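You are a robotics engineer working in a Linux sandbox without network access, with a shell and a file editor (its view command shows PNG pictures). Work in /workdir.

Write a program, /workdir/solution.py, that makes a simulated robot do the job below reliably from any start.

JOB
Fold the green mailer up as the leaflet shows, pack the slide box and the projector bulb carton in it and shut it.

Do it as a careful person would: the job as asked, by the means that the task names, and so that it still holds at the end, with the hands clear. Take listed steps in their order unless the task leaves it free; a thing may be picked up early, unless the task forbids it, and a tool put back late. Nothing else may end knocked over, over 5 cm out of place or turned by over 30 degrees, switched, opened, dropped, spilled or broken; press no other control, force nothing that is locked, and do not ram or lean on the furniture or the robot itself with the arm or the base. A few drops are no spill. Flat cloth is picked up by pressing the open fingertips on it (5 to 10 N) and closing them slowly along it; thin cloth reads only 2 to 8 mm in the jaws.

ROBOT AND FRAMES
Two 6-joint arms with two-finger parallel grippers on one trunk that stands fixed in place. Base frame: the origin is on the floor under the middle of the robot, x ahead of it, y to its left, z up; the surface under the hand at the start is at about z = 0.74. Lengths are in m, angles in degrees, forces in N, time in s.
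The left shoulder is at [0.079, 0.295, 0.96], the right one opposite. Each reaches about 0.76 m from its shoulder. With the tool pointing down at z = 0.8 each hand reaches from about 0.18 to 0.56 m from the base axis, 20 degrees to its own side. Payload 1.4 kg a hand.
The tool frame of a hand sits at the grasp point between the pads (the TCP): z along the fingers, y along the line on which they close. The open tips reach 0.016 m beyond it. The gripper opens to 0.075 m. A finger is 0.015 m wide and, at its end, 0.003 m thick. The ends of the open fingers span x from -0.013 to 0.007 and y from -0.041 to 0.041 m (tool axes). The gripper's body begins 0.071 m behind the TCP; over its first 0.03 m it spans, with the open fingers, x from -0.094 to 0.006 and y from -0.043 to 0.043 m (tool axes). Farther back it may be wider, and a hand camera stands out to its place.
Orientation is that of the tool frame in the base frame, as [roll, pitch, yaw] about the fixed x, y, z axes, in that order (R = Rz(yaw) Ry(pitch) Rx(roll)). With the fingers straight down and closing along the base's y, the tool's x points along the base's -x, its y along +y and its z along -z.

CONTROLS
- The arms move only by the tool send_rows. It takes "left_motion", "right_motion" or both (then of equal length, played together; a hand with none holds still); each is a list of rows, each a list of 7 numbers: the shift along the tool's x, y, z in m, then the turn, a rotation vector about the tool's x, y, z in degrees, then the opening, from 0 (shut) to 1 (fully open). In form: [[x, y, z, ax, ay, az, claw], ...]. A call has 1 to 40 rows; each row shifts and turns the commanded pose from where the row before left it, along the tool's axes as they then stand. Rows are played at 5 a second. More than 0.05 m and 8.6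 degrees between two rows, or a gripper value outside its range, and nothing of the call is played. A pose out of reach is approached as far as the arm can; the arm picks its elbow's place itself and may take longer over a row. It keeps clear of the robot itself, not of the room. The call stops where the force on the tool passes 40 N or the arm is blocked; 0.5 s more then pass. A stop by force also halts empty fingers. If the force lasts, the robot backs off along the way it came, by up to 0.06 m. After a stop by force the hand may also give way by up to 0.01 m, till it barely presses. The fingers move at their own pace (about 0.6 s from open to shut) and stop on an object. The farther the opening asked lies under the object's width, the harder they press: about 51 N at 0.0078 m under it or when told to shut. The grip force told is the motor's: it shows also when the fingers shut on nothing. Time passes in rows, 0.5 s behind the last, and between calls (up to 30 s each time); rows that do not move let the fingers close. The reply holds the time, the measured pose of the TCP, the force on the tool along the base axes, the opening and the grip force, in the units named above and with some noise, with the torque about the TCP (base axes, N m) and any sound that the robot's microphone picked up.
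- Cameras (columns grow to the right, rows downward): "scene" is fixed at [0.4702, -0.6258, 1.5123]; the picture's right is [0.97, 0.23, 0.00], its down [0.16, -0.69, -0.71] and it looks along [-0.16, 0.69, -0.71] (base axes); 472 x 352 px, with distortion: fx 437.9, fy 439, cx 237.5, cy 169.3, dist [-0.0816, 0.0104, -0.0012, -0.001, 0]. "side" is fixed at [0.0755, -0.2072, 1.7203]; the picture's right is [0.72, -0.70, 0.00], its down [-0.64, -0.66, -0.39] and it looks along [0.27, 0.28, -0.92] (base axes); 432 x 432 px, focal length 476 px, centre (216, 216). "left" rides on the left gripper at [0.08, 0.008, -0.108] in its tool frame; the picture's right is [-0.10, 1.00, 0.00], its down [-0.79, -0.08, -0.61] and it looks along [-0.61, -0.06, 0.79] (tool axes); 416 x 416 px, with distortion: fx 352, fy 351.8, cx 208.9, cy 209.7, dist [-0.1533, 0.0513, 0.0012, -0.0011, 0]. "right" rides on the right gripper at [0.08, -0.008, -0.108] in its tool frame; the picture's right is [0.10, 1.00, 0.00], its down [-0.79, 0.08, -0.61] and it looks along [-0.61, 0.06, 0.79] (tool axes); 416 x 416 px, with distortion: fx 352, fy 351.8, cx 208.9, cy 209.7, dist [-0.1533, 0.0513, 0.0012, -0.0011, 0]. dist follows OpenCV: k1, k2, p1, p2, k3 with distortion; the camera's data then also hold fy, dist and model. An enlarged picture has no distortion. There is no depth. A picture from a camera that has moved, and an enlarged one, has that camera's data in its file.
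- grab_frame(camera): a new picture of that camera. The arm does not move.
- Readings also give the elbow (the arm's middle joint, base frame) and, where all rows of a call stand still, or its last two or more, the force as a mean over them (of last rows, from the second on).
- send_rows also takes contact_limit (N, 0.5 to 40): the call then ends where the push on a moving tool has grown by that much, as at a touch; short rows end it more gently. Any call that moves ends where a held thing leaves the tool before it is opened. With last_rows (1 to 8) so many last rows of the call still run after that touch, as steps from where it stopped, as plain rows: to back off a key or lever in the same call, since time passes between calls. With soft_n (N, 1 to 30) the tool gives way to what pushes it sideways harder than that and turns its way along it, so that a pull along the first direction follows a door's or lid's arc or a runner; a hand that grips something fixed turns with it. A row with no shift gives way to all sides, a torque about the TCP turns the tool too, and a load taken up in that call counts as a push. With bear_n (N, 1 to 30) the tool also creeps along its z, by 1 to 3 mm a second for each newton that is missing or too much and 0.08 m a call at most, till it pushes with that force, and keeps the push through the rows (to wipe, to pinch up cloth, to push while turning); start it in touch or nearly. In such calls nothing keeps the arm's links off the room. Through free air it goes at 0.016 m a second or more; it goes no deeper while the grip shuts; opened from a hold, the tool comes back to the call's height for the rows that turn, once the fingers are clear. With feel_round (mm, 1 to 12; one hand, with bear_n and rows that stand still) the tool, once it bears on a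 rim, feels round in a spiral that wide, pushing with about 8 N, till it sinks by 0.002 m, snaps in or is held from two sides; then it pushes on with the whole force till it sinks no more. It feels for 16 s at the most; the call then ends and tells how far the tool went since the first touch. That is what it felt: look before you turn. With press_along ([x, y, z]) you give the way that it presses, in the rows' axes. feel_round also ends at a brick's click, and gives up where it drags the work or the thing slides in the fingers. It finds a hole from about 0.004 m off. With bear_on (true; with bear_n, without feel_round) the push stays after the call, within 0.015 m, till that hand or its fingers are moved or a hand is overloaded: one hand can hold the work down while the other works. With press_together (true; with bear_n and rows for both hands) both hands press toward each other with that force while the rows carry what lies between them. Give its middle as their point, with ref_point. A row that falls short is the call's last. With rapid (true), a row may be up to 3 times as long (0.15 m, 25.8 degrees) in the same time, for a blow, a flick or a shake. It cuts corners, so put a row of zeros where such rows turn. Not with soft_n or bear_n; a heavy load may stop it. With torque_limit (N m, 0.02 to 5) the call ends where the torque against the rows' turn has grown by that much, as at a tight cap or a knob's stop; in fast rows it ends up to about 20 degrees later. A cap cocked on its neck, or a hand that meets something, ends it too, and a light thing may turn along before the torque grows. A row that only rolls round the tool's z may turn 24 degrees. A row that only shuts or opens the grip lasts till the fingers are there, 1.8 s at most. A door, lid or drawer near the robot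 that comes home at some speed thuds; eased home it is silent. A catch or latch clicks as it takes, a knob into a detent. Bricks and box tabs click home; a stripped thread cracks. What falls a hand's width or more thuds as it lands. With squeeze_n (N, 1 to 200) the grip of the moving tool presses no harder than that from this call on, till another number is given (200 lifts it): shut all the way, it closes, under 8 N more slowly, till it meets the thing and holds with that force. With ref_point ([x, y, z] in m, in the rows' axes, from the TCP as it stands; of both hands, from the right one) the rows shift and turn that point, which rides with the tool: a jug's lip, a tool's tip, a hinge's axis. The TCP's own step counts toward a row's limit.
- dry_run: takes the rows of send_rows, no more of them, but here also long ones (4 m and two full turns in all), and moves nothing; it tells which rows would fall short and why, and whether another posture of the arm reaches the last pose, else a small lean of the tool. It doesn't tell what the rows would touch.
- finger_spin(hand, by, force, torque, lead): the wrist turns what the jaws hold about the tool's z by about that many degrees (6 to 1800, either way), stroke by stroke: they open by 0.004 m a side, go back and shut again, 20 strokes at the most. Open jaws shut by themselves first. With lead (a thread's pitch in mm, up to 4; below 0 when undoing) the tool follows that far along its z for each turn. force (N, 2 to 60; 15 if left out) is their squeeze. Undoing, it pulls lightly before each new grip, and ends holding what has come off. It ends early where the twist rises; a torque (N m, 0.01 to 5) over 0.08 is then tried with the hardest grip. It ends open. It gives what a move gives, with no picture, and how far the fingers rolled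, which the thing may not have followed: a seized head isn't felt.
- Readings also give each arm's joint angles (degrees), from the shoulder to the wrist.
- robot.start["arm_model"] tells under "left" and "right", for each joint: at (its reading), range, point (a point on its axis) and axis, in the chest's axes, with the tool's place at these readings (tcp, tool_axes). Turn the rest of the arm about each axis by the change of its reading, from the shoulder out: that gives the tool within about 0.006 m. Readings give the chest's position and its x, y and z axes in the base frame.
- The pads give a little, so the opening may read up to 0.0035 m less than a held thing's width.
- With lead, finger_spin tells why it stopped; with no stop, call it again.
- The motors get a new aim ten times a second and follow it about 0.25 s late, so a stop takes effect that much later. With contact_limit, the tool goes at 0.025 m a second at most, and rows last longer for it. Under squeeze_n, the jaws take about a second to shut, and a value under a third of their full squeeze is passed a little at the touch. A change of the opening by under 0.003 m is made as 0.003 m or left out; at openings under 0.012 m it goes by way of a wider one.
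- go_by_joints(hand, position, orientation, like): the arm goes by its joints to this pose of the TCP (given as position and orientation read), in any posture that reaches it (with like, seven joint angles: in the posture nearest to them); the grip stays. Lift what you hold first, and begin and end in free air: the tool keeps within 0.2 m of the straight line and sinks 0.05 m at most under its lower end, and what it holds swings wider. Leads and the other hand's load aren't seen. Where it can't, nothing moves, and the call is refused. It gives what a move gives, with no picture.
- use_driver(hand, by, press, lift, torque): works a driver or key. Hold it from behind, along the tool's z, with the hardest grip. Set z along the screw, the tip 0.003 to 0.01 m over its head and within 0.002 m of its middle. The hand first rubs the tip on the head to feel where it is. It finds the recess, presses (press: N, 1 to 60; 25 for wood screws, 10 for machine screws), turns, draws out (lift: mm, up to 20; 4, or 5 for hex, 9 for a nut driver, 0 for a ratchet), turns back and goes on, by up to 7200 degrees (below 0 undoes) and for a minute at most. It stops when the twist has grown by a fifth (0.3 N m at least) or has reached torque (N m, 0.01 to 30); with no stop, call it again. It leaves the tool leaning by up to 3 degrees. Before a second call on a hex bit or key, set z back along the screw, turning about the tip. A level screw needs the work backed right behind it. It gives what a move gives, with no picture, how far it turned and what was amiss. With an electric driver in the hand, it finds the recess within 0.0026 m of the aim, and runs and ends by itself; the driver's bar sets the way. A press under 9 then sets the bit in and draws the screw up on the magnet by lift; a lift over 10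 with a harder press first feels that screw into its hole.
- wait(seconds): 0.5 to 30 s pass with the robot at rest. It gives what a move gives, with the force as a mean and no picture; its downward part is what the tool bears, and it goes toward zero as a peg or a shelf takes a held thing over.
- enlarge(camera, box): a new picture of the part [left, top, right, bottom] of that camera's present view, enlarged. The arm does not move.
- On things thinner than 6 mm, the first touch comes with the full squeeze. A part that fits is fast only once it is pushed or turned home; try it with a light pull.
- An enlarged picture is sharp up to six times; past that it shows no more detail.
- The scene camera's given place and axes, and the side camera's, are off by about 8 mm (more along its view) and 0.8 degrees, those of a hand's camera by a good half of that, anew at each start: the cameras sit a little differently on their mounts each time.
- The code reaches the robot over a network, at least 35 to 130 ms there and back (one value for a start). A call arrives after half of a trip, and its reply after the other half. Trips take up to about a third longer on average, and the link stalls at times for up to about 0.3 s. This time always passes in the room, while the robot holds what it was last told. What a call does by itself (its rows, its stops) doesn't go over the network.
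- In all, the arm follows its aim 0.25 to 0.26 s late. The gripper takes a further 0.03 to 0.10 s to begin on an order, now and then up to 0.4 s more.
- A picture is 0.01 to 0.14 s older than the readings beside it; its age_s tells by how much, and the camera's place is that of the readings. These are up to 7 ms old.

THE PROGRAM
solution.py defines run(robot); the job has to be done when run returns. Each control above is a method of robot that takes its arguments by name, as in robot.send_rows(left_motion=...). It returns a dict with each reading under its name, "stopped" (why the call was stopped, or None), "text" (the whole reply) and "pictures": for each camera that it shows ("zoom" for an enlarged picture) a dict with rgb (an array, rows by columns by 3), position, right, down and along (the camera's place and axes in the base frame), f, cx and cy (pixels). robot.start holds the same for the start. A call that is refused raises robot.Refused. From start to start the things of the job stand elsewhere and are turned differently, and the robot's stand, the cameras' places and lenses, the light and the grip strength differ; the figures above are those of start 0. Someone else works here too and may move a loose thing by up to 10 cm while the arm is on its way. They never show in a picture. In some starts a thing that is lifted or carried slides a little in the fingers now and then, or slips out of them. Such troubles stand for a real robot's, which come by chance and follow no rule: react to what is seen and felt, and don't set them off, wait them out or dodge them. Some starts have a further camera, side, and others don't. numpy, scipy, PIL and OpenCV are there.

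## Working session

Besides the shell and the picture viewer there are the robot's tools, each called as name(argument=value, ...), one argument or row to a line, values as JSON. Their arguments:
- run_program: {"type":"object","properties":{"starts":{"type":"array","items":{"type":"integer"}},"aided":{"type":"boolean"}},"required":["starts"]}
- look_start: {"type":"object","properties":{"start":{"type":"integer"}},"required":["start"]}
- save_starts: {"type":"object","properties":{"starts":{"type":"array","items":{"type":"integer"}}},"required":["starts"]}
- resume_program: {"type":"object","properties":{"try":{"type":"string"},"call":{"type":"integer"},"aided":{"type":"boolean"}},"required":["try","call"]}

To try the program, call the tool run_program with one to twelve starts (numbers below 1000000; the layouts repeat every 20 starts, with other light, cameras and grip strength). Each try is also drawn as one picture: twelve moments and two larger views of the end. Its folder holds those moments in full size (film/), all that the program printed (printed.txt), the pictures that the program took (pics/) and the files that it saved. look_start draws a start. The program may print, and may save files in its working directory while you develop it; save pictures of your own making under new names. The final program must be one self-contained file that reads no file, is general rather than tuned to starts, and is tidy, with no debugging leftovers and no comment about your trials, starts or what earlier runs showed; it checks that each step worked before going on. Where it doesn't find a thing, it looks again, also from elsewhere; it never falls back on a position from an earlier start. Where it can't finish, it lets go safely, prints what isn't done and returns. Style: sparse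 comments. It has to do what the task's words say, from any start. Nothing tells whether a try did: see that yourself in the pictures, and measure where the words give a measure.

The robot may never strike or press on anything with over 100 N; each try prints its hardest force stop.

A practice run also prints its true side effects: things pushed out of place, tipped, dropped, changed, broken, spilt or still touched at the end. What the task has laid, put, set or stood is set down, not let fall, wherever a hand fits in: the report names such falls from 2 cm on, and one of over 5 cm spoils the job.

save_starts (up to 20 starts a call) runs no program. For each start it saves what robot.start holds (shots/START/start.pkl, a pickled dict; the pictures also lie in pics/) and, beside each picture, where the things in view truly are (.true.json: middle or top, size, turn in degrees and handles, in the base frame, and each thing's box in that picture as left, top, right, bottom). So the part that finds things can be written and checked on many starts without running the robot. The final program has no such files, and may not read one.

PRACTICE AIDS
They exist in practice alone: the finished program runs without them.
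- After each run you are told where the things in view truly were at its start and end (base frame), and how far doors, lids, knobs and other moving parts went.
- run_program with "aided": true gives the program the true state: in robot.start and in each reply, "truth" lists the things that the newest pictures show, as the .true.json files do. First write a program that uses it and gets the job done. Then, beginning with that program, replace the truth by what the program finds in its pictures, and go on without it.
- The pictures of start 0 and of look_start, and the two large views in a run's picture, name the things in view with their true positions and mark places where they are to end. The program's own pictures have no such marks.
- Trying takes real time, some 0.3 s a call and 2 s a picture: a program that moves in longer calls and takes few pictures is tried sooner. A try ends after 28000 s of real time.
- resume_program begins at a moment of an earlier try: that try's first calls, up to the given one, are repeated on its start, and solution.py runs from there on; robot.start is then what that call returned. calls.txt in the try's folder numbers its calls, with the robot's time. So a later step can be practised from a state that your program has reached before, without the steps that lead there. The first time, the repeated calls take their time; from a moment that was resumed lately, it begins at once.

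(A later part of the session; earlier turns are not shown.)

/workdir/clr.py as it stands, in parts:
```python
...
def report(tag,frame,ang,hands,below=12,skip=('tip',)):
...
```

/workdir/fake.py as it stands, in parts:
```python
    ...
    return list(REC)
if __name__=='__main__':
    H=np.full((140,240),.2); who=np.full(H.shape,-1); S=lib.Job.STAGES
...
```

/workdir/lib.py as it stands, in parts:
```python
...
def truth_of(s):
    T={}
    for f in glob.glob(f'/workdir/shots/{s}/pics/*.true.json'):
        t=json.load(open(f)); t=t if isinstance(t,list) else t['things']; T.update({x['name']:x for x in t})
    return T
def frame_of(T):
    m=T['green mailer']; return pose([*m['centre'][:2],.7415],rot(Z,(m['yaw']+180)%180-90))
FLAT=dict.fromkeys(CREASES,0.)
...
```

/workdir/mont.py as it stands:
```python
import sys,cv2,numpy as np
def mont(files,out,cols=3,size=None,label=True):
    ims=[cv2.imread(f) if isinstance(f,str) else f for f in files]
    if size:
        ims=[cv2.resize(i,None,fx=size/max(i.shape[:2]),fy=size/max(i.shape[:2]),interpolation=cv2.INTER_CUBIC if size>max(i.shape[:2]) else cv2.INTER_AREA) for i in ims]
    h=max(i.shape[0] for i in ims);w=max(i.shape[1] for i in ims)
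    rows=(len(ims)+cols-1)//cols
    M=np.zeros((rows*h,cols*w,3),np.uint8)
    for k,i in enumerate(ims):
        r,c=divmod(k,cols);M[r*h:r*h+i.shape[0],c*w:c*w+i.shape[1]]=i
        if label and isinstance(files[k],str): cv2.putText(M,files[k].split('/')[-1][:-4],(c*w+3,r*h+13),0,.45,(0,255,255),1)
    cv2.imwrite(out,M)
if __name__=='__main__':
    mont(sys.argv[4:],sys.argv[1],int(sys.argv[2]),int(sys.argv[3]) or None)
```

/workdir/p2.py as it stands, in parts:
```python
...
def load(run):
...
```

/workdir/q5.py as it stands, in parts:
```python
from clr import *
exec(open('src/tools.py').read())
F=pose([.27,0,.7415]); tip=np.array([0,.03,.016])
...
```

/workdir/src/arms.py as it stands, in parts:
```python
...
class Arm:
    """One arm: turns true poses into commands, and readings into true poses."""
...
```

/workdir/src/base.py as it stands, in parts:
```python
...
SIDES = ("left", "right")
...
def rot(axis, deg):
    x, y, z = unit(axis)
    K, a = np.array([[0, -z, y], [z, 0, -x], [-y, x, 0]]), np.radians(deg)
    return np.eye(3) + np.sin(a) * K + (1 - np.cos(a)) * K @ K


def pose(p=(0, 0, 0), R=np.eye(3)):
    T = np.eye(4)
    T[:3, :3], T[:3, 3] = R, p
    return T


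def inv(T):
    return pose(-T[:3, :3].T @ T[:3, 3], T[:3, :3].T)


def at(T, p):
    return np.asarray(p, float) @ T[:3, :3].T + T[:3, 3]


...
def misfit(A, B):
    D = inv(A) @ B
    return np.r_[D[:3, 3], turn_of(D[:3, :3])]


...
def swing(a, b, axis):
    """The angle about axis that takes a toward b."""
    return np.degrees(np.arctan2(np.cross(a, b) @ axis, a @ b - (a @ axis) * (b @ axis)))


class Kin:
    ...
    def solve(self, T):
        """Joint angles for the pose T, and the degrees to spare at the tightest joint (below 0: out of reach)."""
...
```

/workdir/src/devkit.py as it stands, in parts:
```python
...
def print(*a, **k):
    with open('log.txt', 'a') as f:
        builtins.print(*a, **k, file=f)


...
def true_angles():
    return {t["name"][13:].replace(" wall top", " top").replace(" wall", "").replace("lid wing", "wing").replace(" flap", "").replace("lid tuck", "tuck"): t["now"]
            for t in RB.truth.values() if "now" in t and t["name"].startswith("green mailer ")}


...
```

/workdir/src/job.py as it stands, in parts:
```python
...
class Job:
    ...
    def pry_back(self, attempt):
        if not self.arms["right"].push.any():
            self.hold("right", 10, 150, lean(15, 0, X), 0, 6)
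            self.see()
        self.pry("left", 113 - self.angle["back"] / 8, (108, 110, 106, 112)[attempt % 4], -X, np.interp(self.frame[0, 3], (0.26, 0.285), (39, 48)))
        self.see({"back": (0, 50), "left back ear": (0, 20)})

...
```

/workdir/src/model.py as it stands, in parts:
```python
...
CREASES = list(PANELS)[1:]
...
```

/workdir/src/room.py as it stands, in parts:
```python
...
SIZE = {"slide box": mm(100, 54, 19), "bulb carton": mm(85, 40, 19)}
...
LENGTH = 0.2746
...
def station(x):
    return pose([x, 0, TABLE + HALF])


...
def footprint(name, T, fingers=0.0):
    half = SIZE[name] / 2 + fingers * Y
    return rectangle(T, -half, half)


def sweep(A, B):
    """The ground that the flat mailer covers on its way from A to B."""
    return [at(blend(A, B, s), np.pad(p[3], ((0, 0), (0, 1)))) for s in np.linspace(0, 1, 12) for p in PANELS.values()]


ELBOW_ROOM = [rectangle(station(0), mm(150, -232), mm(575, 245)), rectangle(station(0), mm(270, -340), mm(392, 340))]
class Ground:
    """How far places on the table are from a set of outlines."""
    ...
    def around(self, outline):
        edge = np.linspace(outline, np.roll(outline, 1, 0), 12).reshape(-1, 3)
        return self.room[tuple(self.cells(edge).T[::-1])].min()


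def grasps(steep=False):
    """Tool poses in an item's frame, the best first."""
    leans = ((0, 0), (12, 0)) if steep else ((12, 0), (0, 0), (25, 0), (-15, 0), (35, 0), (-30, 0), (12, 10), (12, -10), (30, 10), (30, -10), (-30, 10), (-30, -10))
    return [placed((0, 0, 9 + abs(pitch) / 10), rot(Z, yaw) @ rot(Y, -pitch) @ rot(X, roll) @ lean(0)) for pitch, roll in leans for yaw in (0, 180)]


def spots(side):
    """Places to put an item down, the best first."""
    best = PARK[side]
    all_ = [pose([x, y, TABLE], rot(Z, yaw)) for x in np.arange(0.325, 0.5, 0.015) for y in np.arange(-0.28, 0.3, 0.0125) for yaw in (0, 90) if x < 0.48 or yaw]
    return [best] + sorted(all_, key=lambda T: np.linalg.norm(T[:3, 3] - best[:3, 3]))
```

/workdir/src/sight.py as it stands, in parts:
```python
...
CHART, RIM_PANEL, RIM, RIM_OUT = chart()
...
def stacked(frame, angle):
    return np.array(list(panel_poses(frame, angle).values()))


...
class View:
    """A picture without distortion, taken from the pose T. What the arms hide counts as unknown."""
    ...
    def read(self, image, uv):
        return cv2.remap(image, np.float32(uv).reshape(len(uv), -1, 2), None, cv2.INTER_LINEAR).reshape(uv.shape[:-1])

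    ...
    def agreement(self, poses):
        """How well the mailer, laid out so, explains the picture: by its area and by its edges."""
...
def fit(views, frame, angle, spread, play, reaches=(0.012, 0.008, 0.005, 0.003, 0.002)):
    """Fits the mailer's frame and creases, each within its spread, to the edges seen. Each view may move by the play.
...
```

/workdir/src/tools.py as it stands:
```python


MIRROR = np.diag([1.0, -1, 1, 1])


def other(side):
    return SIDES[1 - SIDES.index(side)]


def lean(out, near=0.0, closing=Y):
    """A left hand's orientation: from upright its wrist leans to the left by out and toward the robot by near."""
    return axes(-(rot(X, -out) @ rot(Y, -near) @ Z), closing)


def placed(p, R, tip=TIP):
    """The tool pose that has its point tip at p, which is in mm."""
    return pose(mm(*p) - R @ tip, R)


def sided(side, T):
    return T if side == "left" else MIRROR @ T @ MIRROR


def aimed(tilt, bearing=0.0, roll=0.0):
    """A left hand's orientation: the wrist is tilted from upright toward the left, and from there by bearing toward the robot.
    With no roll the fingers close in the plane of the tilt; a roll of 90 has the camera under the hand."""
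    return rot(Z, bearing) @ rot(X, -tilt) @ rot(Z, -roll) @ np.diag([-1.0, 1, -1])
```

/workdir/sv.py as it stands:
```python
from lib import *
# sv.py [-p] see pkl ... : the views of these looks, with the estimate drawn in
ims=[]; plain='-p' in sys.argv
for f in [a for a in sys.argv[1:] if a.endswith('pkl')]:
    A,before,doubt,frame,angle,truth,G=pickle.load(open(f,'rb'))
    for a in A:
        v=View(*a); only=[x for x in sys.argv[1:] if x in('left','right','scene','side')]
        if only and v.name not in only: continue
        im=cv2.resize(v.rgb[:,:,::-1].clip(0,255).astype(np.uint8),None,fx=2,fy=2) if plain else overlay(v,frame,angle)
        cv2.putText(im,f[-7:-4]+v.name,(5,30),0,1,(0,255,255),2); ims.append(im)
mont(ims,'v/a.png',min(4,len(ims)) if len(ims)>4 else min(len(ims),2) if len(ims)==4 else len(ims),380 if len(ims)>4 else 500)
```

```bash
cd /workdir; for d in runs/12[0-4]_start*; do echo -n "${d##*/}: "; grep -h " item \|^picked" $d/log.txt | awk '{ if ($1=="picked") printf "P "; else printf "%s%s,%s ", substr($3,1,1),$5,$6}' | tr -d '[' | cut -c1-210; echo; done; echo; grep -h " s0\.[0-4]" runs/12[0-4]_start*/log.txt | cut -c1-100 | head -30; grep -c rescan runs/12[0-4]_start*/log.txt | grep -v ":0"
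```

```text
120_start0: s390,279 b423,-183 s390,279 P s466,299 b423,-183 P b453,-273 

120_start1: s607,162 b369,-365 s610,161 P s465,300 b370,-365 P b453,-273 

120_start10: s538,137 b512,-298 s539,138 P s468,301 

120_start17: s378,391 b374,-162 b374,-163 P b453,-272 

120_start18: s488,255 b542,-362 s488,257 P s469,300 s469,301 P s410,-1 b542,-365 P b407,1 

120_start19: s374,216 b478,-272 s374,219 P s468,298 b479,-274 b281,116 b196,67 b130,371 b478,-271 b478,-274 P b450,-271 

120_start2: s475,264 b546,-140 s475,264 P s466,300 b546,-139 P b453,-270 

120_start4: s650,240 b495,-260 s651,242 P s465,299 b496,-259 P b450,-273 s467,302 P s405,-7 b450,-271 P b405,-5 

120_start6: s475,312 b295,-75 s476,312 P s493,294 b295,-75 P b450,-272 

120_start7: s599,295 b466,-243 s598,295 P s466,300 b466,-245 P b452,-271 

120_start8: s380,334 b414,-170 b415,-169 P b450,-272 s375,346 s339,407 s393,605 s413,-330 s342,416 s344,417 P s467,298 

120_start9: s507,307 b543,-175 b544,-177 P b452,-273 s506,308 P s468,301 

121_start0: s390,279 b423,-183 s390,279 P s466,298 b423,-185 P b454,-274 

121_start1: s606,163 b369,-365 s609,162 P s465,299 b370,-366 P b452,-271 

121_start10: s538,137 b513,-299 s538,138 P s469,301 

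121_start17: s378,391 b374,-161 b374,-164 P b451,-272 s378,391 P s469,299 

121_start19: s374,217 b478,-273 s374,218 P s467,298 b481,-264 P b510,-269 b517,-186 b517,-188 P b451,-271 

121_start2: s476,264 b546,-140 s475,267 P s468,299 b547,-140 P b452,-271 

121_start6: s475,312 b294,-75 b296,-75 P b451,-273 

121_start7: s599,295 b466,-242 s599,295 P s468,301 b466,-244 P b453,-271 

121_start8: s381,335 b416,-169 b417,-168 P b451,-273 s381,335 P s466,297 

121_start9: s506,307 b543,-175 b545,-177 P b455,-272 s506,309 P s466,301 

122_start0: s400,480 s400,480 s389,279 b423,-183 s390,279 P s469,301 b423,-185 P b453,-271 

122_start17: s378,391 b374,-161 b374,-163 P b449,-272 s378,391 P s469,298 s467,298 P s399,-1 b462,-290 b486,-315 b486,-317 P b398,1 

122_start19: s375,217 b478,-273 s374,218 P s466,298 b478,-276 P b447,-272 

122_start2: s476,264 b546,-140 s476,267 P s467,299 b548,-141 P b452,-271 s467,302 P s414,2 b452,-271 P b416,3 

122_start6: s475,312 b295,-75 s476,312 P s496,294 b296,-75 P b451,-273 

122_start7: s599,295 b466,-243 s599,296 P s468,301 b467,-247 P b453,-271 s467,302 P s412,10 b453,-272 P b412,11 

123_start0: 
124_start11: s517,192 b586,-205 b585,-205 P b400,194 b400,194 b400,194 b302,60 b400,194 s518,193 P s465,298 b400,194 b400,194 b400,194 b400,194 

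124_start12: s514,166 b488,-242 s515,168 P s470,302 b488,-244 P b449,-272 s469,302 P s412,1 b449,-273 P b408,3 

124_start13: s475,266 b525,-242 s478,267 P s467,300 b527,-245 P b450,-274 s467,300 P s418,10 b450,-274 P b423,5 

124_start14: s560,433 b463,-129 b463,-130 P b449,-273 s559,436 P s410,8 b449,-273 P b410,6 

124_start19: s374,217 b478,-272 s373,217 P s469,298 b478,-275 P b449,-271 s468,298 P s415,5 b450,-272 P b417,4 b450,-272 b420,17 b420,15 b112,384 b414,-16 b433,-6 b413,19 b426,-5 b451,-13 b478,5 b460,-42 b483,-31 b469,-6 b4

124_start3: s500,239 b540,-207 s500,239 P s464,301 b540,-210 P b453,-271 s464,301 P s407,-5 b453,-271 P b408,-3 

124_start5: s541,322 b553,-150 b553,-153 P b452,-275 s542,324 P s407,4 b451,-276 P b411,3 

124_start6: s475,312 b294,-75 s476,310 P s470,280 b296,-75 P b451,-273 s470,282 P s464,301 


 @152 fold [273 14] 10 E[-3 -0 0] s0.4 ba=90/79 tu=-4? Rwi=8? Rou=5/-0
 @211 fold [310 -3] 3 E[6 -3 -2] s0.4 fr=10? ba=58 tu=7? Lbaea=2/6 Lou=13/-0 Rwi=-3? Rou=1 Rto=1/5 R
 @552 stow [407 1] -2 E[7 163 -2] s0.1 Rto=90/85 Rin=90/95
 @565 pinch_front [403 -140] -0 E[4 25 -2] s0.2 
 @573 carry [378 -11] -1 E[-17 155 -3] s0.1 Rwi=10?
 @613 overfold [510 -135] 62 E[-6 -1 -22] s0.1 li=-30/1 tu=124/-0 Lwi=72/0 Rwi=11/-1
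 @237 lift_back [281 99] 13 E[7 -6 -3] s0.1 fr=-3? ba=49/18 Rwi=-4?
 @249 step [271 103] 17 E[2 3 2] s0.2 fr=8? ba=61/16 li=12/0 Lfrea=12? Lto=3? Lin=5? Rwi=-3/0
runs/120_start1/log.txt:1
runs/120_start18/log.txt:2
runs/120_start4/log.txt:2
runs/120_start8/log.txt:1
runs/124_start19/log.txt:5
runs/124_start6/log.txt:2
```

```bash
cd /workdir; for s in 3 13 14; do echo "#### $s"; awk '/== raise_back/{p=1} p{print}' runs/124_start$s/log.txt | grep "@\|==\|RETRY\|STOP\|SHORT\|^seat" | grep -v " item " | cut -c1-130 | sed 's/  */ /g' | tr '\n' '|' | sed 's/|==/\n==/g' | cut -c1-700; echo; done
```

```text
#### 3
== raise_back 152 t=217| @160 step [339 4] -3 ba=60| @167 step [340 4] -2 ba=143? Lbaea=-6/-15 Rbaea=-12| @176 step [337 4] -1 ba=84 Lbaea=-1 Rbaea=-0
== over_back 177 t=266| @188 slide [415 -1] 1 ba=78? li=4?| @199 slide [400 0] -0 li=0?
== shift 201 t=294| @209 step [398 0] 0 fr=8 ba=70| @217 step [398 -0] 0 fr=17
== pry_front 218 t=331| @229 step [402 -1] -0 fr=86 Lfrea=-4 Rfrea=-5
== fold_front 231 t=364| @241 step [403 -0] -1 fr=81| @249 ear [403 1] -1 ba=64 Lbaea=98| @258 ear [403 1] -1 fr=70 Lfrea=99
== left_ears 259 t=415| @270 step [403 -1] -1 | @279 ear [403 -1] -1 ba=62 Rbaea=94| @288 ear [403 -1] -1 fr=71 Rfrea=99
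== right_ears 289 t=472| @297 pinch_front [403 -1] -1 fr=88|~5 ~1 @305 prop_back [401 0] -1 ba=84
== upright 306 t=498| @314 raise_flap [402 1] -1 Rou=6 Rto=5 Rin=5| @319 raise_flap [402 2] -0 Rou=91 Rto=73 Rin=11
== raised 320 t=513| @329 sweep_in [404 4] -0 E[0 2 0] Rto=90
== rolled 333 t=530| @342 clamp [406 6] 0 ba=88 Rfrea=96/90 Rbaea=93/90 Rto=82 Rin=95/100| @348 latch [406 6] 0 | @356 latch [406 5] 0 Rto=90/84 Rin=90/96
== seat_right 357 t=554| @364 pinch_front [406 6] 0 | @372 raise_flap [405 2] -0 E[0 2 1] Lou=5 Lto=4 Lin=4| @377 raise_flap [405 1] -1 Lou=91 Lto=75 Lin=11
== raised_left 378 t=579| @385 sweep_in [406 -1] -1 E[1 -2 1] Lto=85
== rolled_left 389 t=595| @396 clamp [406 -4] -1 Lfrea=97/90 Lbaea=97/90 Lto=81 Lin=95/98 Rto=90?| @402 latch [406 -6] -0 Lfrea=97/90 Lbaea=97/90 Rto=90/83| @410 latch [406 -6] -1 Lto=90/95 Lin=90/84
== seat_left 411 t=618| @426 stow [406 -5] -0 li=-3?| @443 stow [407 -6] -0 
== pack 445 t=674| @452 pinch_front [406 -4] -0 E[0 3 -0] | @458 carry [373 -2] -1 E[0 2 1] 
== place 461 t=691| @468 pinch_lid [375 -4] -1 li=-0 Lin=90?| @478 overfold [375 -4] -0 E[2 0 -0] tu=57
== tuck 479 t=720| @490 overfold [376 -3] -1 Lwi=99
== wing1 493 t=744| @500 pinch_front [378 -4] -1 E[1 -2 1] Lin=90/85 Rto=90?| @511 overfold [366 2] -3 ba=90 Rwi=34| @522 overfold [376 5] -0 Rwi=68? Rto=90/83| @533 overfold [376 5] -0 Rwi=97?| @539 carry [361 -1] -0 
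== wing2 542 t=819| @549 shut [362 -2] -0 li=-0 tu=109| @558 shut [363 -1] -0 li=78 tu=114/100 Rto=90/83 Rin=90?
== shut 559 t=842| @563 shut2 [365 1] -1 li=84/92 tu=91/88 Rto=90/82| @569 shut2 [365 -0] -1 li=92 Rto=90/82 Rin=90/97
== shut2 570 t=852|

#### 13
== raise_back 180 t=270| @188 step [335 3] -3 ba=60 Lbaea=7/3| @195 step [335 3] -3 ba=141? Lbaea=-6/-14 Rbaea=-12| @204 step [335 4] -3 E[-1 2 0] ba=83 Lbaea=0 Rbaea=-0
== over_back 205 t=318| @218 slide [419 -3] -1 ba=77? li=14? tu=9?| @230 slide [398 1] -0 
== shift 232 t=347| @240 step [400 1] -0 E[-1 2 0] fr=9 ba=72 li=0? tu=22? Lin=3?| @248 step [400 0] 0 fr=17
== pry_front 249 t=384| @260 step [403 -2] 0 E[2 -1 1] fr=86 tu=26? Lfrea=-7 Rfrea=-8
== fold_front 262 t=417| @272 step [402 -0] 0 fr=84 tu=18? Lin=1| @280 ear [402 1] 0 E[0 2 0] ba=62 tu=3? Lbaea=97 Rwi=3?| @289 ear [402 1] 0 E[0 2 0] fr=71 tu=0? Lfrea=99
== left_ears 290 t=467| @301 step [402 -2] -0 | @310 ear [402 -2] -0 ba=63 Lbaea=104/97 Rbaea=97 Rwi=1| @319 ear [402 -1] 0 E[2 -0 0] fr=70 Rfrea=99
== right_ears 320 t=522| @328 pinch_front [402 -1] -0 fr=89|~7 ~2 @336 prop_back [401 1] -0 ba=82 li=3?
== upright 337 t=548| @345 raise_flap [401 6] 0 li=1 Rou=4 Rto=3 Rin=5| @351 raise_flap [402 8] 1 Rou=91 Rto=72 Rin=12
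== raised 352 t=564| @361 sweep_in [404 9] 1 E[1 2 1] Rto=87
== rolled 365 t=580| @374 clamp [405 13] 1 Rfrea=99/89 Rbaea=96/89 Rto=81 Rin=95/101|~2 ~1 ~3 @381 prop_back [403 13] 1 ba=89 Rfrea=99/90|seat 6 1 r [-12 -78 69] e [1 1 1] g3.2 | @388 seat [403 13] 1 E[-0 2 -1] Lou=-3? Lto=3? Rfrea=99/90| @394 latch [405 13] 1 Lou=-1 Lto=2 Rfrea=99/90| @402 latch [405 13] 1 Rto=90/86 Rin=90/93
== seat_right 403 t=622| @410 pinch_front [407 14] 2 E[0 2 -0] | @418 raise_flap [407 12] 1 E[-0 2 0] Lou=6 Lto=5 Lin=4| @423 raise_flap [408 10] 1 Lou=91 Lto=73 Lin=10
== raised_left 424 t=647| @433 sweep_in [409 9] 2 Lto=87 Lin=9
== rolled_left 437 t=663| @445 clamp [412 10] 3 E[0 2 -0] Lfrea=99/90 Lbaea=98/90 Lto=81 Lin=95/100 Rto=90?| @451 latch [416 7] 3 Lfrea=99/90 Lbaea=98/90 Lto=88/81 Rto=90/86| @459 latch [415 8] 3 Lto=90/87 Lin=90
== seat_left 460 t=686| @476 stow [416 7] 3 | @494 stow [416 9] 3 E[0 2 -0] 
== pack 496 t=741| @503 pinch_front [417 11] 3 E[-0 4 0] | @509 carry [378 -1] -0 E[0 3 0] 
== place 512 t=757| @519 pinch_lid [381 -3] -0 | @530 overfold [382 -3] 0 E[2 1 -0] tu=58
== tuck 531 t=786| @542 overfold [383 -2] -1 E[2 0 1] Lwi=99
== wing1 545 t=810| @552 pinch_front [385 -3] -1 Rto=90?| @563 overfold [384 -2] -0 Rwi=99? Rto=90/85| @569 carry [363 -0] -0 E[-0 -2 0] 
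== wing2 572 t=847| @579 shut [364 1] -0 li=-0 tu=108| @588 shut [365 0] -1 li=78 tu=116/103 Rin=90?
== shut 589 t=869| @593 shut2 [365 3] -1 li=85/90 tu=92| @599 shut2 [365 3] -1 E[-0 -2 1] li=88/92
== shut2 600 t=879|

#### 14
== raise_back 139 t=179| @147 step [335 3] -3 ba=60| @154 step [337 3] -3 ba=142? Lbaea=0/-15 Rbaea=-11| @163 step [336 4] -3 E[-2 1 -0] ba=83 Lbaea=-2 Rbaea=-1
== over_back 164 t=226| @176 slide [412 -3] 1 ba=77?| @188 slide [401 1] 0 tu=3?
== shift 190 t=251| @198 step [400 1] 0 fr=8 ba=71| @206 step [399 1] 1 fr=17
== pry_front 207 t=287| @218 step [401 1] 1 fr=85 Lfrea=-5 Rfrea=-5
== fold_front 220 t=319| @230 step [401 1] 1 fr=82| @239 ear [400 2] 1 ba=63 Lbaea=95| @247 ear [400 1] 1 fr=70 Lfrea=98
== left_ears 248 t=367| @259 step [401 -1] 1 | @268 ear [401 -1] 1 E[1 -2 -1] ba=62 Rbaea=96| @277 ear [401 -1] 1 E[1 -2 -0] fr=70 Rfrea=97
== right_ears 278 t=420| @286 pinch_front [402 0] 0 fr=89|~7 ~1 ~1 ~2 @294 prop_back [401 2] 0 ba=84
== upright 295 t=445| @303 raise_flap [401 3] 0 Lfrea=105/97 Rou=7 Rto=5 Rin=4| @308 raise_flap [401 3] 1 Lfrea=106/97 Lto=3? Rou=91 Rto=76 Rin=12
== raised 309 t=459| @318 sweep_in [402 4] 1 Lfrea=105/97 Rto=86
== rolled 322 t=474| @331 clamp [403 9] 1 fr=86 Rfrea=98/89 Rbaea=95/89 Rto=81 Rin=95/102|~2 ~1 ~2 @338 prop_back [402 9] 1 ba=90 tu=-0? Rfrea=98/90|seat 6 1 r [-12 -78 69] e [-0 2 1] g3.5 | @345 seat [403 9] 1 Rfrea=98/90| @351 latch [404 10] 1 Lto=3/0 Rfrea=98/90 Rin=95/99| @359 latch [404 10] 1 fr=89? Rto=90 Rin=90
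== seat_right 360 t=514| @367 pinch_front [405 11] 0 | @375 raise_flap [404 10] 0 Lou=5 Lto=4 Lin=4| @380 raise_flap [404 9] 0 Lou=91 Lto=69 Lin=11
== raised_left 381 t=538| @389 sweep_in [406 7] 0 E[1 -2 -0] Lto=87 Lin=10
== rolled_left 393 t=553| @400 clamp [406 7] 1 Lfrea=97/90 Lbaea=95/90 Lto=81 Lin=95/99| @405 latch [407 6] 1 Lfrea=97/90| @412 latch [408 6] 1 Lto=90/83 Lin=90/97
== seat_left 413 t=574| @428 stow [408 5] 0 li=-3? Lto=90/83| @445 stow [408 5] 0 Lto=90/83
== pack 447 t=633| @453 pinch_front [410 7] 0 E[0 2 -0] Lto=90/83| @458 carry [377 -0] -1 E[-1 3 0] Lto=90/83
== place 461 t=648| @468 pinch_lid [378 -4] -1 li=0 Lto=90/83 Lin=90?| @479 overfold [379 -3] -0 E[2 -0 0] tu=56 Lto=90/83
== tuck 480 t=676| @490 overfold [380 -3] -1 Lwi=98 Lto=90/83
== wing1 493 t=697| @500 pinch_front [380 -4] -2 E[1 -2 0] Lto=90/83 Lin=90/96| @511 overfold [370 0] -4 E[1 -2 -0] Lto=90/83 Rwi=33| @522 overfold [381 2] -1 s0.5 li=12/-1 tu=59? Rwi=68?| @533 overfold [381 1] -1 E[0 -2 0] li=17/-1 tu=45? Rwi=114?| @539 carry [358 -2] -0 E[0 -2 -1] li=18/-1 tu=35? Lwi=105/97 Rwi=112?
== wing2 542 t=767| @549 shut [359 -1] -0 li=3 tu=106 Rwi=108/97| @558 shut [361 -1] -1 li=77 tu=115/104 Rwi=108/97
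== shut 559 t=787| @563 shut2 [360 2] -1 li=83/89 tu=91 Rwi=108/97| @570 shut2 [360 1] -0 E[1 -2 0] li=110/92 tu=91/88 Rwi=108/97
== shut2 571 t=797|
```

```bash
cd /workdir; for d in runs/12[24]_start{2,3,5,7,12,13,14,17}; do [ -f $d/log.txt ] || continue; echo "#### $d"; awk '/== tuck/{p=1} /== wing2/{p=0} p{print}' $d/log.txt | grep "^over\|overfold\|pinch_front" | sed 's/^over \([0-9]*\) . \[[^]]*\] e/\1/; s/ g0.0//; s/  */ /g; s/[LR]\(to\|in\)=[0-9/?]*//g' | tr '\n' ' ' | sed 's/@[0-9]* pinch_front/\n  PF/; s/@[0-9]* overfold/=>/g' | cut -c1-420; echo; done
```

```text
#### runs/122_start2
82 [-4 -3 -3]  134 [2 -2 -0]  175 [-0 -1 -3]   => [385 -3] -1 E[2 -1 0] Lwi=99  
  PF [385 -4] -2 E[2 -1 0]  82 [17 -2 4]  134 [26 -12 8]  175 [23 -20 8]   => [373 1] -4 Rwi=33 31 [-11 3 -1]  82 [-4 2 -2]  134 [-0 4 3]  175 [-4 7 5]   => [384 3] -0 E[0 -2 1] Rwi=73?  82 [-3 5 2]  134 [5 1 4]  175 [5 -2 5]   => [384 3] -0 Rwi=97? 

#### runs/124_start3
82 [-2 -3 1]  134 [3 -1 2]  175 [-2 -0 -4]   => [376 -3] -1 Lwi=99  
  PF [378 -4] -1 E[1 -2 1]   82 [9 -1 4]  134 [26 -12 9]  175 [23 -20 9]   => [366 2] -3 ba=90 Rwi=34 31 [-14 4 0]  82 [-8 5 -0]  134 [-4 5 4]  175 [-5 7 7]   => [376 5] -0 Rwi=68?  82 [-4 5 3]  134 [4 1 6]  175 [5 -1 3]   => [376 5] -0 Rwi=97? 

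#### runs/124_start5
82 [-1 -3 1]  134 [1 -1 3]  175 [-4 1 -4]   => [376 -2] -0 E[2 -1 1] Lwi=98  
  PF [377 -3] -0 E[2 -2 1]  82 [3 2 2]  134 [4 1 4]  175 [4 -0 4]   => [377 -2] -0 Rwi=98? 

#### runs/122_start7
82 [-3 -3 4]  134 [2 -1 5]  175 [-2 -0 0]   => [379 -3] -0 Lwi=98  
  PF [380 -5] -1  82 [17 -1 6]  134 [24 -8 10]  175 [24 -20 8]   => [369 -1] -3 tu=54? Rwi=32 31 [-9 3 1]  82 [-2 3 2]  134 [5 0 3]  175 [5 -3 2]   => [374 1] -0 Rwi=91? 

#### runs/124_start12
31 [0 -3 0]  82 [1 -4 0]  134 [5 -3 3]  175 [-1 -2 -5]   => [376 -4] -0 Lwi=98    
  PF [379 -6] -1 E[0 -3 1]    82 [1 2 3]  134 [4 0 2]  175 [5 -2 3]   => [378 -6] -0 E[-1 -3 -0] Rwi=98?   

#### runs/124_start13
82 [-3 -1 2]  134 [2 2 2]  175 [-1 3 -0]   => [383 -2] -1 E[2 0 1] Lwi=99  
  PF [385 -3] -1  82 [9 -2 1]  134 [4 0 1]  175 [7 -4 2]   => [384 -2] -0 Rwi=99?  

#### runs/124_start14
82 [-1 -3 1]  134 [2 0 1]  175 [-1 0 -2]   => [380 -3] -1 Lwi=98   
  PF [380 -4] -2 E[1 -2 0]   82 [14 -2 5]  134 [27 -11 9]  175 [25 -22 8]   => [370 0] -4 E[1 -2 -0]  Rwi=33 31 [-11 3 -2]  82 [-4 2 -2]  134 [-1 2 2]  175 [-3 7 4]   => [381 2] -1 s0.5 li=12/-1 tu=59? Rwi=68? 82 [-4 6 3]  134 [5 2 4]  175 [6 -2 3]   => [381 1] -1 E[0 -2 0] li=17/-1 tu=45? Rwi=114? 

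#### runs/122_start17
31 [-6 -2 -3]  82 [-3 -2 -1]  134 [1 -0 1]  175 [-3 1 -6]   => [377 -8] -0 Lwi=98   
  PF [377 -10] -0 E[-0 -3 -1]     82 [14 -3 5]  134 [25 -11 9]  175 [23 -20 9]   => [366 -4] -2 E[-1 -2 -1] ba=90  Rwi=32  31 [-10 2 2]  82 [-1 -0 2]  134 [8 -1 4]  175 [7 -6 5]   => [370 -3] -0 E[-1 -2 -0]  Rwi=89?  
```

```bash
cd /workdir; ls shots | tr '\n' ' '; cat > q7.py <<'E'
from lib import *
import lib
# park planning on all layouts
st=pickle.load(open('shots/18/start.pkl','rb')); A={s:Arm(s,st) for s in SIDES}
def reaches(side,*P): return all(A[side].solve(pose(Z*l)@T)[1]>4 for T in P for l in (0,.07))
def grasp(side,places,steep=False): return next((G for G in grasps(steep) if reaches(side,*(T@G for T in places))),None)
for k in range(20):
    T=truth_of(k); F=frame_of(T); item={n:next(pose([*t['centre'][:2],.74],rot(Z,t['yaw'])) for m,t in T.items() if m.endswith(n) and 'goal' not in m) for n in SIZE}
    home=station(np.clip(at(F,RIM)[:,0].max()+.008-LENGTH,.27,.305)); s=f'{k} home {home[0,3]:.3f} '
    lf=next(t for m,t in T.items() if 'mailer leaflet' in m)
    for ph,(needed,wanted) in enumerate(((sweep(F,home),ELBOW_ROOM),(ELBOW_ROOM,[]))):
        for n in SIZE:
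            P=item[n]; side='left' if P[1,3]>0 else 'right'
            if Ground(needed).around(footprint(n,P))>.008 and (ph==0 or grasp(side,[P],True) is not None): continue
            others=[footprint(m,Q,.02) for m,Q in item.items() if m!=n]; got=None
            for g in (Ground(needed+wanted+others),Ground(needed+others)):
                for place in spots(side):
                    if g.around(footprint(n,place))>.014:
                        for spot in (place,place@pose(R=rot(Z,180))):
                            if got is None and grasp(side,[P,spot]) is not None: got=spot
                    if got is not None: break
                if got is not None: break
            s+=f'| {ph}{n[0]} {(P[:2,3]*1000).round()}->{None if got is None else (got[:2,3]*1000).round()} '
            if got is not None: item[n]=got
    print(s)
E
python3 q7.py
```

```text
0 1 10 100 101 102 103 104 105 106 107 108 109 11 110 111 112 113 114 115 116 117 118 119 12 13 14 15 16 17 18 19 2 3 4 5 6 7 8 9 Traceback (most recent call last):
  File "/workdir/q7.py", line 10, in <module>
    lf=next(t for m,t in T.items() if 'mailer leaflet' in m)
StopIteration
```

```bash
cd /workdir; cat > q8.py <<'E'
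from clr import *
exec(open('src/tools.py').read())
def pad(gap): return np.array([0,gap/2,.016])
def behind(end,d,r,v,off):
    c,s=np.cos(np.radians(d)),np.sin(np.radians(d)); return np.array([end*(51.7+r*c+off*s),v,r*s-off*c])
for x,u,tops in ((.27,-2,(70,)),(.305,-24,(70,120))):
  F=pose([x,0,.7415])
  for v in (62,35,15,0):
    H=F@sided('right',placed((u,v,2),lean(42,0,X)))
    for a in tops:
        R=aimed(np.interp(a,(70,120),(81,71)),np.interp(a,(70,100),(5,-2)),np.clip(a-42,0,70))
        L=F@placed(behind(1,a,55,66,2),R,pad(.06))
        report(f'x{x} v{v} a{a}',F,{'back':min(a,102),'left back ear':10},{'left':(L,.06),'right':(H,.05)},25,('tip','finger'))
E
python3 q8.py | sed 's/| l q[^|]*|/|/' | cut -c1-220
```

```text
x0.27 v62 a70 | r q[36, 22, 148, -18, 57, -46] sp27 rail/Rback ear:21 | LR tip/finger:88
x0.27 v35 a70 | r q[40, 24, 144, -19, 59, -41] sp31 rail/Rback ear:21 rail/back:23 rail/Rwing:24 rail/lid:25 | LR tip/finger:62
x0.27 v15 a70 | r q[43, 26, 142, -19, 61, -38] sp33 rail/back:21 rail/lid:22 rail/Rback ear:24 rail/Rwing:24 | LR tip/finger:42
x0.27 v0 a70 | r q[45, 27, 139, -19, 62, -36] sp36 rail/back:21 rail/lid:22 | LR tip/finger:27
x0.305 v62 a70 | r q[34, 23, 145, -15, 56, -48] sp30  | LR tip/finger:92
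x0.305 v62 a120 | r q[34, 23, 145, -15, 56, -48] sp30 rail/lid:-4 rail/Rwing:0 rail/Rback ear:13 cyl/Rwing:16 j4/Rwing:18 rail/tuck:18 rail/back:21 | LR tip/finger:103
x0.305 v35 a70 | r q[38, 25, 142, -16, 58, -43] sp33  | LR tip/finger:67
x0.305 v35 a120 | r q[38, 25, 142, -16, 58, -43] sp33 rail/lid:-4 j4/tuck:3 rail/Rwing:6 j4/lid:9 rail/Rback ear:10 rail/back:10 j4/Rwing:11 cyl/Rwing:15 rail/tuck:18 cyl/lid:20 m5/Rwing:23 | LR tip/finger:79
x0.305 v15 a70 | r q[42, 27, 139, -17, 60, -40] sp36  | LR tip/finger:49
x0.305 v15 a120 | r q[42, 27, 139, -17, 60, -40] sp36 j4/tuck:-16 rail/lid:-4 j4/lid:-1 j4/Rwing:6 rail/back:9 rail/Rwing:9 rail/Rback ear:13 cyl/Rwing:14 cyl/lid:15 cyl/tuck:17 rail/tuck:18 m5/Rwing:19 m5/lid:21 m5/tuck
x0.305 v0 a70 | r q[44, 28, 137, -17, 61, -38] sp38  | LR tip/finger:36
x0.305 v0 a120 | r q[44, 28, 137, -17, 61, -38] sp38 j4/tuck:-22 rail/lid:-4 j4/lid:-2 j4/Rwing:6 rail/back:9 cyl/lid:12 cyl/tuck:13 cyl/Rwing:13 m5/tuck:13 m5/lid:14 rail/Rwing:15 m5/Rwing:16 rail/tuck:18 rail/Rback ear
```

```bash
cd /workdir; sed -i '/lf=next/d' q7.py; python3 q7.py
```

```text
0 home 0.280 | 1s [387. 280.]->[470. 300.] | 1b [ 422. -182.]->[ 455. -272.] 
1 home 0.301 | 1s [599. 169.]->[470. 300.] | 1b [ 365. -361.]->[ 455. -272.] 
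2 home 0.305 | 1s [473. 265.]->[470. 300.] | 1b [ 544. -141.]->[ 455. -272.] 
3 home 0.305 | 1s [501. 238.]->[470. 300.] | 1b [ 541. -211.]->[ 455. -272.] 
4 home 0.305 | 1s [645. 254.]->[470. 300.] | 1b [ 501. -250.]->[ 455. -272.] 
5 home 0.305 | 1b [ 558. -146.]->[ 455. -272.] 
6 home 0.273 | 0b [302. -78.]->[ 455. -272.] 
7 home 0.270 | 1s [606. 294.]->[470. 300.] | 1b [ 473. -245.]->[ 455. -272.] 
8 home 0.290 | 0b [ 420. -165.]->[ 455. -272.] | 1s [383. 339.]->[470. 300.] 
9 home 0.305 | 0b [ 555. -176.]->[ 455. -272.] | 1s [516. 308.]->[470. 300.] 
10 home 0.305 | 0s [535. 141.]->[470. 300.] 
11 home 0.305 | 1s [517. 194.]->[470. 300.] | 1b [ 588. -203.]->[ 455. -272.] 
12 home 0.305 | 1s [522. 168.]->[470. 300.] | 1b [ 497. -241.]->[ 455. -272.] 
13 home 0.305 | 1s [473. 268.]->[470. 300.] | 1b [ 524. -243.]->[ 455. -272.] 
14 home 0.303 | 0b [ 462. -129.]->[ 455. -272.] 
15 home 0.305 | 1b [ 577. -217.]->[ 455. -272.] 
16 home 0.305 | 1s [598. 247.]->[470. 300.] | 1b [ 622. -124.]->[ 455. -272.] 
17 home 0.288 | 0b [ 385. -162.]->[ 455. -272.] | 1s [388. 392.]->[470. 300.] 
18 home 0.305 | 1s [490. 253.]->[470. 300.] 
19 home 0.270 | 0s [377. 215.]->[470. 300.] | 1b [ 482. -277.]->[ 455. -272.] 
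```

```bash
cd /workdir; cat > q9.py <<'E'
from lib import *
st=pickle.load(open('shots/18/start.pkl','rb')); A={s:Arm(s,st) for s in SIDES}
def reaches(side,*P): return all(A[side].solve(pose(Z*l)@T)[1]>4 for T in P for l in (0,.07))
def grasp(side,places,steep=False): return next((G for G in grasps(steep) if reaches(side,*(T@G for T in places))),None)
L=[]
for k in range(20):
    T=truth_of(k); L.append((frame_of(T),{n:next(pose([*t['centre'][:2],.74],rot(Z,t['yaw'])) for m,t in T.items() if m.endswith(n) and 'goal' not in m) for n in SIZE}))
    print(k,(L[-1][0][:2,3]*1000).round(),round(swing(X,L[-1][0][:3,0],Z)),*[((1000*(inv(L[-1][0])@P)[:2,3]).round(),round(swing(X,P[:3,0],Z))) for P in L[-1][1].values()])
E
python3 q9.py | sed 's/array//g'
```

```text
0 [270.  80.] 3 (([127., 194.]), 113) (([ 138., -270.]), -169)
1 [289. -32.] 12 (([345., 132.]), 170) (([   6., -338.]), 165)
2 [349.  20.] 21 (([204., 184.]), 4) (([ 124., -220.]), -157)
3 [310. -70.] 24 (([300., 204.]), 115) (([ 154., -223.]), 42)
4 [392. -16.] -18 (([157., 335.]), 171) (([ 176., -189.]), 116)
5 [377.  95.] 11 (([208., 198.]), -109) (([ 132., -271.]), 4)
6 [283. 184.] -34 (([ 96., 218.]), 95) (([ 162., -207.]), -52)
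7 [281.  54.] -38 (([108., 389.]), -17) (([ 335., -117.]), -37)
8 [279.  -1.] 7 (([145., 325.]), -109) (([ 120., -180.]), -68)
9 [370.   2.] -17 (([ 50., 335.]), -102) (([ 229., -116.]), -148)
10 [383. -15.] -14 (([110., 188.]), -19) (([ 192., -243.]), 53)
11 [340. -76.] 22 (([265., 184.]), 38) (([ 182., -211.]), -11)
12 [323.  11.] -12 (([162., 195.]), -6) (([ 223., -210.]), 120)
13 [300.  42.] -2 (([165., 232.]), 179) (([ 234., -277.]), 118)
14 [294.  60.] 1 (([272., 369.]), 132) (([ 165., -192.]), -60)
15 [316.  19.] -5 (([224., 314.]), 92) (([ 281., -212.]), 15)
16 [414. -36.] 33 (([308., 137.]), -161) (([ 127., -187.]), -128)
17 [283. 124.] 24 (([205., 202.]), -74) (([ -23., -303.]), 47)
18 [ 336. -103.] -1 (([148., 359.]), -8) (([ 212., -260.]), -74)
19 [247. -25.] 25 (([219., 163.]), -173) (([ 106., -328.]), -90)
```

```bash
cd /workdir; cat > q10.py <<'E'
from lib import *
from multiprocessing import Pool
def ta(truth): return {t["name"][13:].replace(" wall top", " top").replace(" wall", "").replace("lid wing", "wing").replace(" flap", "").replace("lid tuck", "tuck"): t["now"] for t in truth.values() if "now" in t and t["name"].startswith("green mailer ")}
def track2(views, frame, angle, doubt, loose):
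    cameras, angle = [v.T for v in views], dict(angle)
    spread = np.r_[0.01, 0.01, 0.001, 1, 1, 4, [12 if c in doubt else 4 if c in loose else 1e-6 for c in CREASES]]
    for reaches in ((0.016, 0.012, 0.008, 0.005), (0.008, 0.005, 0.003, 0.002)):
        for c, (low, high) in doubt.items():
            options = np.arange(low, high + 1, 4.0)
            angle[c] = max(options, key=lambda a: sum(v.agreement(stacked(frame, {**angle, c: a})) for v in views) - 0.05 * abs(a - angle[c]))
        for v, T in zip(views, cameras): v.T = T
        frame, angle, information, share = fit(views, frame, angle, spread, (0.001, 0.12), reaches)
    return frame, angle, share
def one(d):
    out=[]; mine=dict(FLAT); last=dict(FLAT)
    for f in sorted(glob.glob(d+'/see_*.pkl')):
        A,before,doubt,frame,angle,truth,G=pickle.load(open(f,'rb'))
        for c in CREASES:
            if abs(before[1][c]-last[c])>1e-3 or (abs(angle[c]-90)<1e-3): mine[c]=before[1][c] if abs(angle[c]-90)>1e-3 else 85 if 'top' in c else 94 if 'inner' in c else 90
        if abs(angle['front']-89.5)<1e-3: mine['front']=89.5
        last=angle
        loose=[c for c in ('front','back') if mine[c]>.5 and abs(angle['front']-89.5)>1e-3]
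        F,mine,share=track2([View(*a) for a in A],before[0],mine,doubt,loose)
        F=pose([*F[:2,3],.7415],rot(Z,swing(X,F[:3,0],Z)))
        if 'green mailer' not in truth: continue
        T=G@frame_of(truth); tr=ta(truth); e=lambda P:misfit(T,P)[[0,1,5]]*(1e3,1e3,1)
        out.append((f,e(frame),e(F),share,[(c,tr[c],angle[c],mine[c]) for c in list(doubt)+loose if c in tr]))
    return out
if __name__=='__main__':
    R=sum(Pool(2).map(one,[f'runs/124_start{s}' for s in (3,5,12,13,14)]+[f'runs/122_start{s}' for s in (2,7,17)]),[])
    print(len(R),np.sqrt(np.mean([r[1]**2 for r in R],0)),np.sqrt(np.mean([r[2]**2 for r in R],0)),np.abs([r[1] for r in R]).max(0),np.abs([r[2] for r in R]).max(0),np.sort([r[3] for r in R])[:8])
    for r in R:
        bad=[(c,round(t),round(a),round(b)) for c,t,a,b in r[4] if max(abs(a-t),abs(b-t))>4]
        if bad or r[3]<.5: print(r[0][5:],round(r[3],2),bad)
E
time python3 q10.py
```

```text
434 [0.95 1.27 0.45] [1.   1.3  0.44] [3.77 4.73 1.16] [3.78 4.62 1.28] [0.63 0.66 0.66 0.69 0.69 0.69 0.69 0.7 ]
124_start3/see_385.pkl 0.87 [('left top', 87, 85, 83)]
124_start3/see_563.pkl 0.87 [('lid', 92, 84, 82)]
124_start3/see_569.pkl 0.89 [('lid', 92, 92, 83)]
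124_start5/see_582.pkl 0.82 [('lid', 92, 83, 81)]
124_start12/see_420.pkl 0.82 [('left top', 87, 86, 82)]
124_start12/see_581.pkl 0.85 [('lid', 89, 81, 81)]
124_start13/see_280.pkl 0.85 [('front', 83, 84, 78)]
124_start13/see_433.pkl 0.87 [('left top', 88, 87, 83)]
124_start13/see_593.pkl 0.86 [('lid', 90, 85, 85)]
124_start14/see_563.pkl 0.81 [('lid', 89, 83, 83)]
124_start14/see_570.pkl 0.86 [('lid', 92, 110, 110)]
122_start2/see_302.pkl 0.89 [('front', 81, 80, 71)]
122_start2/see_454.pkl 0.84 [('left top', 89, 85, 83)]
122_start7/see_383.pkl 0.73 [('front', 86, 81, 88)]
122_start7/see_600.pkl 0.83 [('lid', 92, 80, 80)]
122_start17/see_619.pkl 0.86 [('lid', 90, 83, 83)]
122_start17/see_625.pkl 0.88 [('lid', 92, 86, 109)]
real	3m45.863s
user	6m37.793s
sys	0m31.126s
```

```bash
cd /workdir; python3 sv.py runs/122_start17/see_625.pkl runs/124_start14/see_570.pkl
```

```text
(no output)
```

View /workdir/v/a.png

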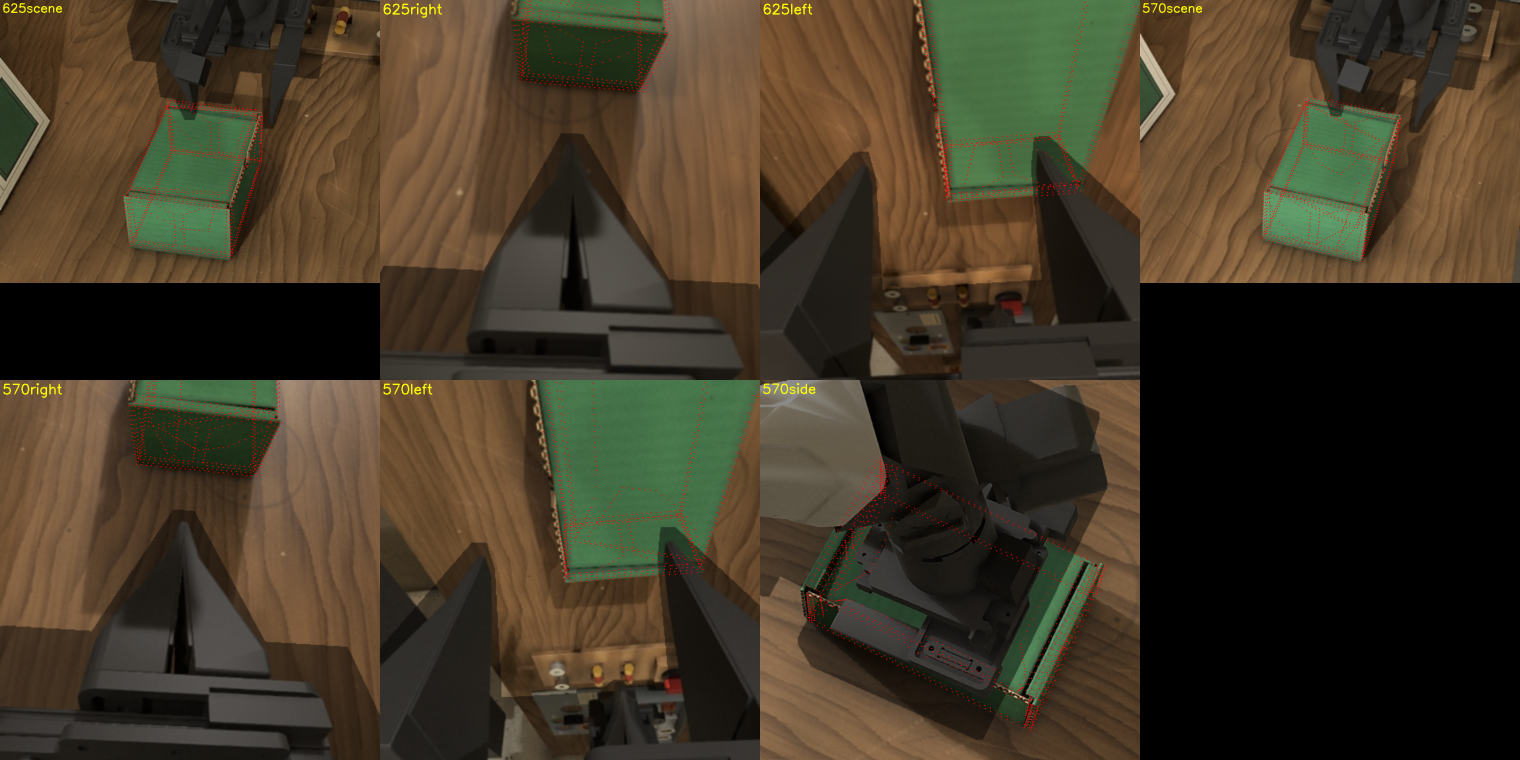

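```bash
cd /workdir; grep -h -B1 -A3 "^thumb" runs/124_start{3,5,12}/log.txt | cut -c1-120; grep -h "^lid" runs/124_start3/log.txt | cut -c1-80; cp src/job.py src/job_old4.py; cp -r src /workdir/v/src124
```

```text
== shut 559 t=842
thumb [170 10 -2]
 @563 shut2 [365 1] -1   li=84/92 tu=91/88 Rto=90/82
lid l [-39 10 66] e [1 -2 -1] g74.9 
 @569 shut2 [365 -0] -1   li=92 Rto=90/82 Rin=90/97
--
== shut 572 t=854
thumb [170 9 -2]
 @576 shut2 [358 3] 1   li=85 tu=86/95
lid l [-39 9 66] e [2 3 -1] g75.0 
 @582 shut2 [354 5] 2 E[1 -2 1]  li=83/92 tu=87
--
== shut 577 t=830
thumb [171 6 -2]
 @581 shut2 [368 2] -1   li=81/89 tu=92 Rto=90/80 Rin=90?
lid l [-40 6 66] e [4 -1 -1] g75.0 
 @587 shut2 [367 -1] -1 E[-1 -2 0]  li=88/92 Rto=90/80
lid (15, 108) l [17 8 147] e [-2 1 -4] g31.0 
lid (30, 112) l [0 8 128] e [-0 1 1] g35.5 
lid (45, 114) l [-10 8 106] e [-4 2 -2] g43.8 
lid (52, 114) l [-12 8 97] e [-7 2 -9] g48.0 
lid (59, 114) l [-15 8 88] e [-7 2 -10] g48.3 
lid (67, 114) l [-17 8 78] e [-5 3 -6] g50.9 
lid l [-39 10 66] e [1 -2 -1] g74.9 
```

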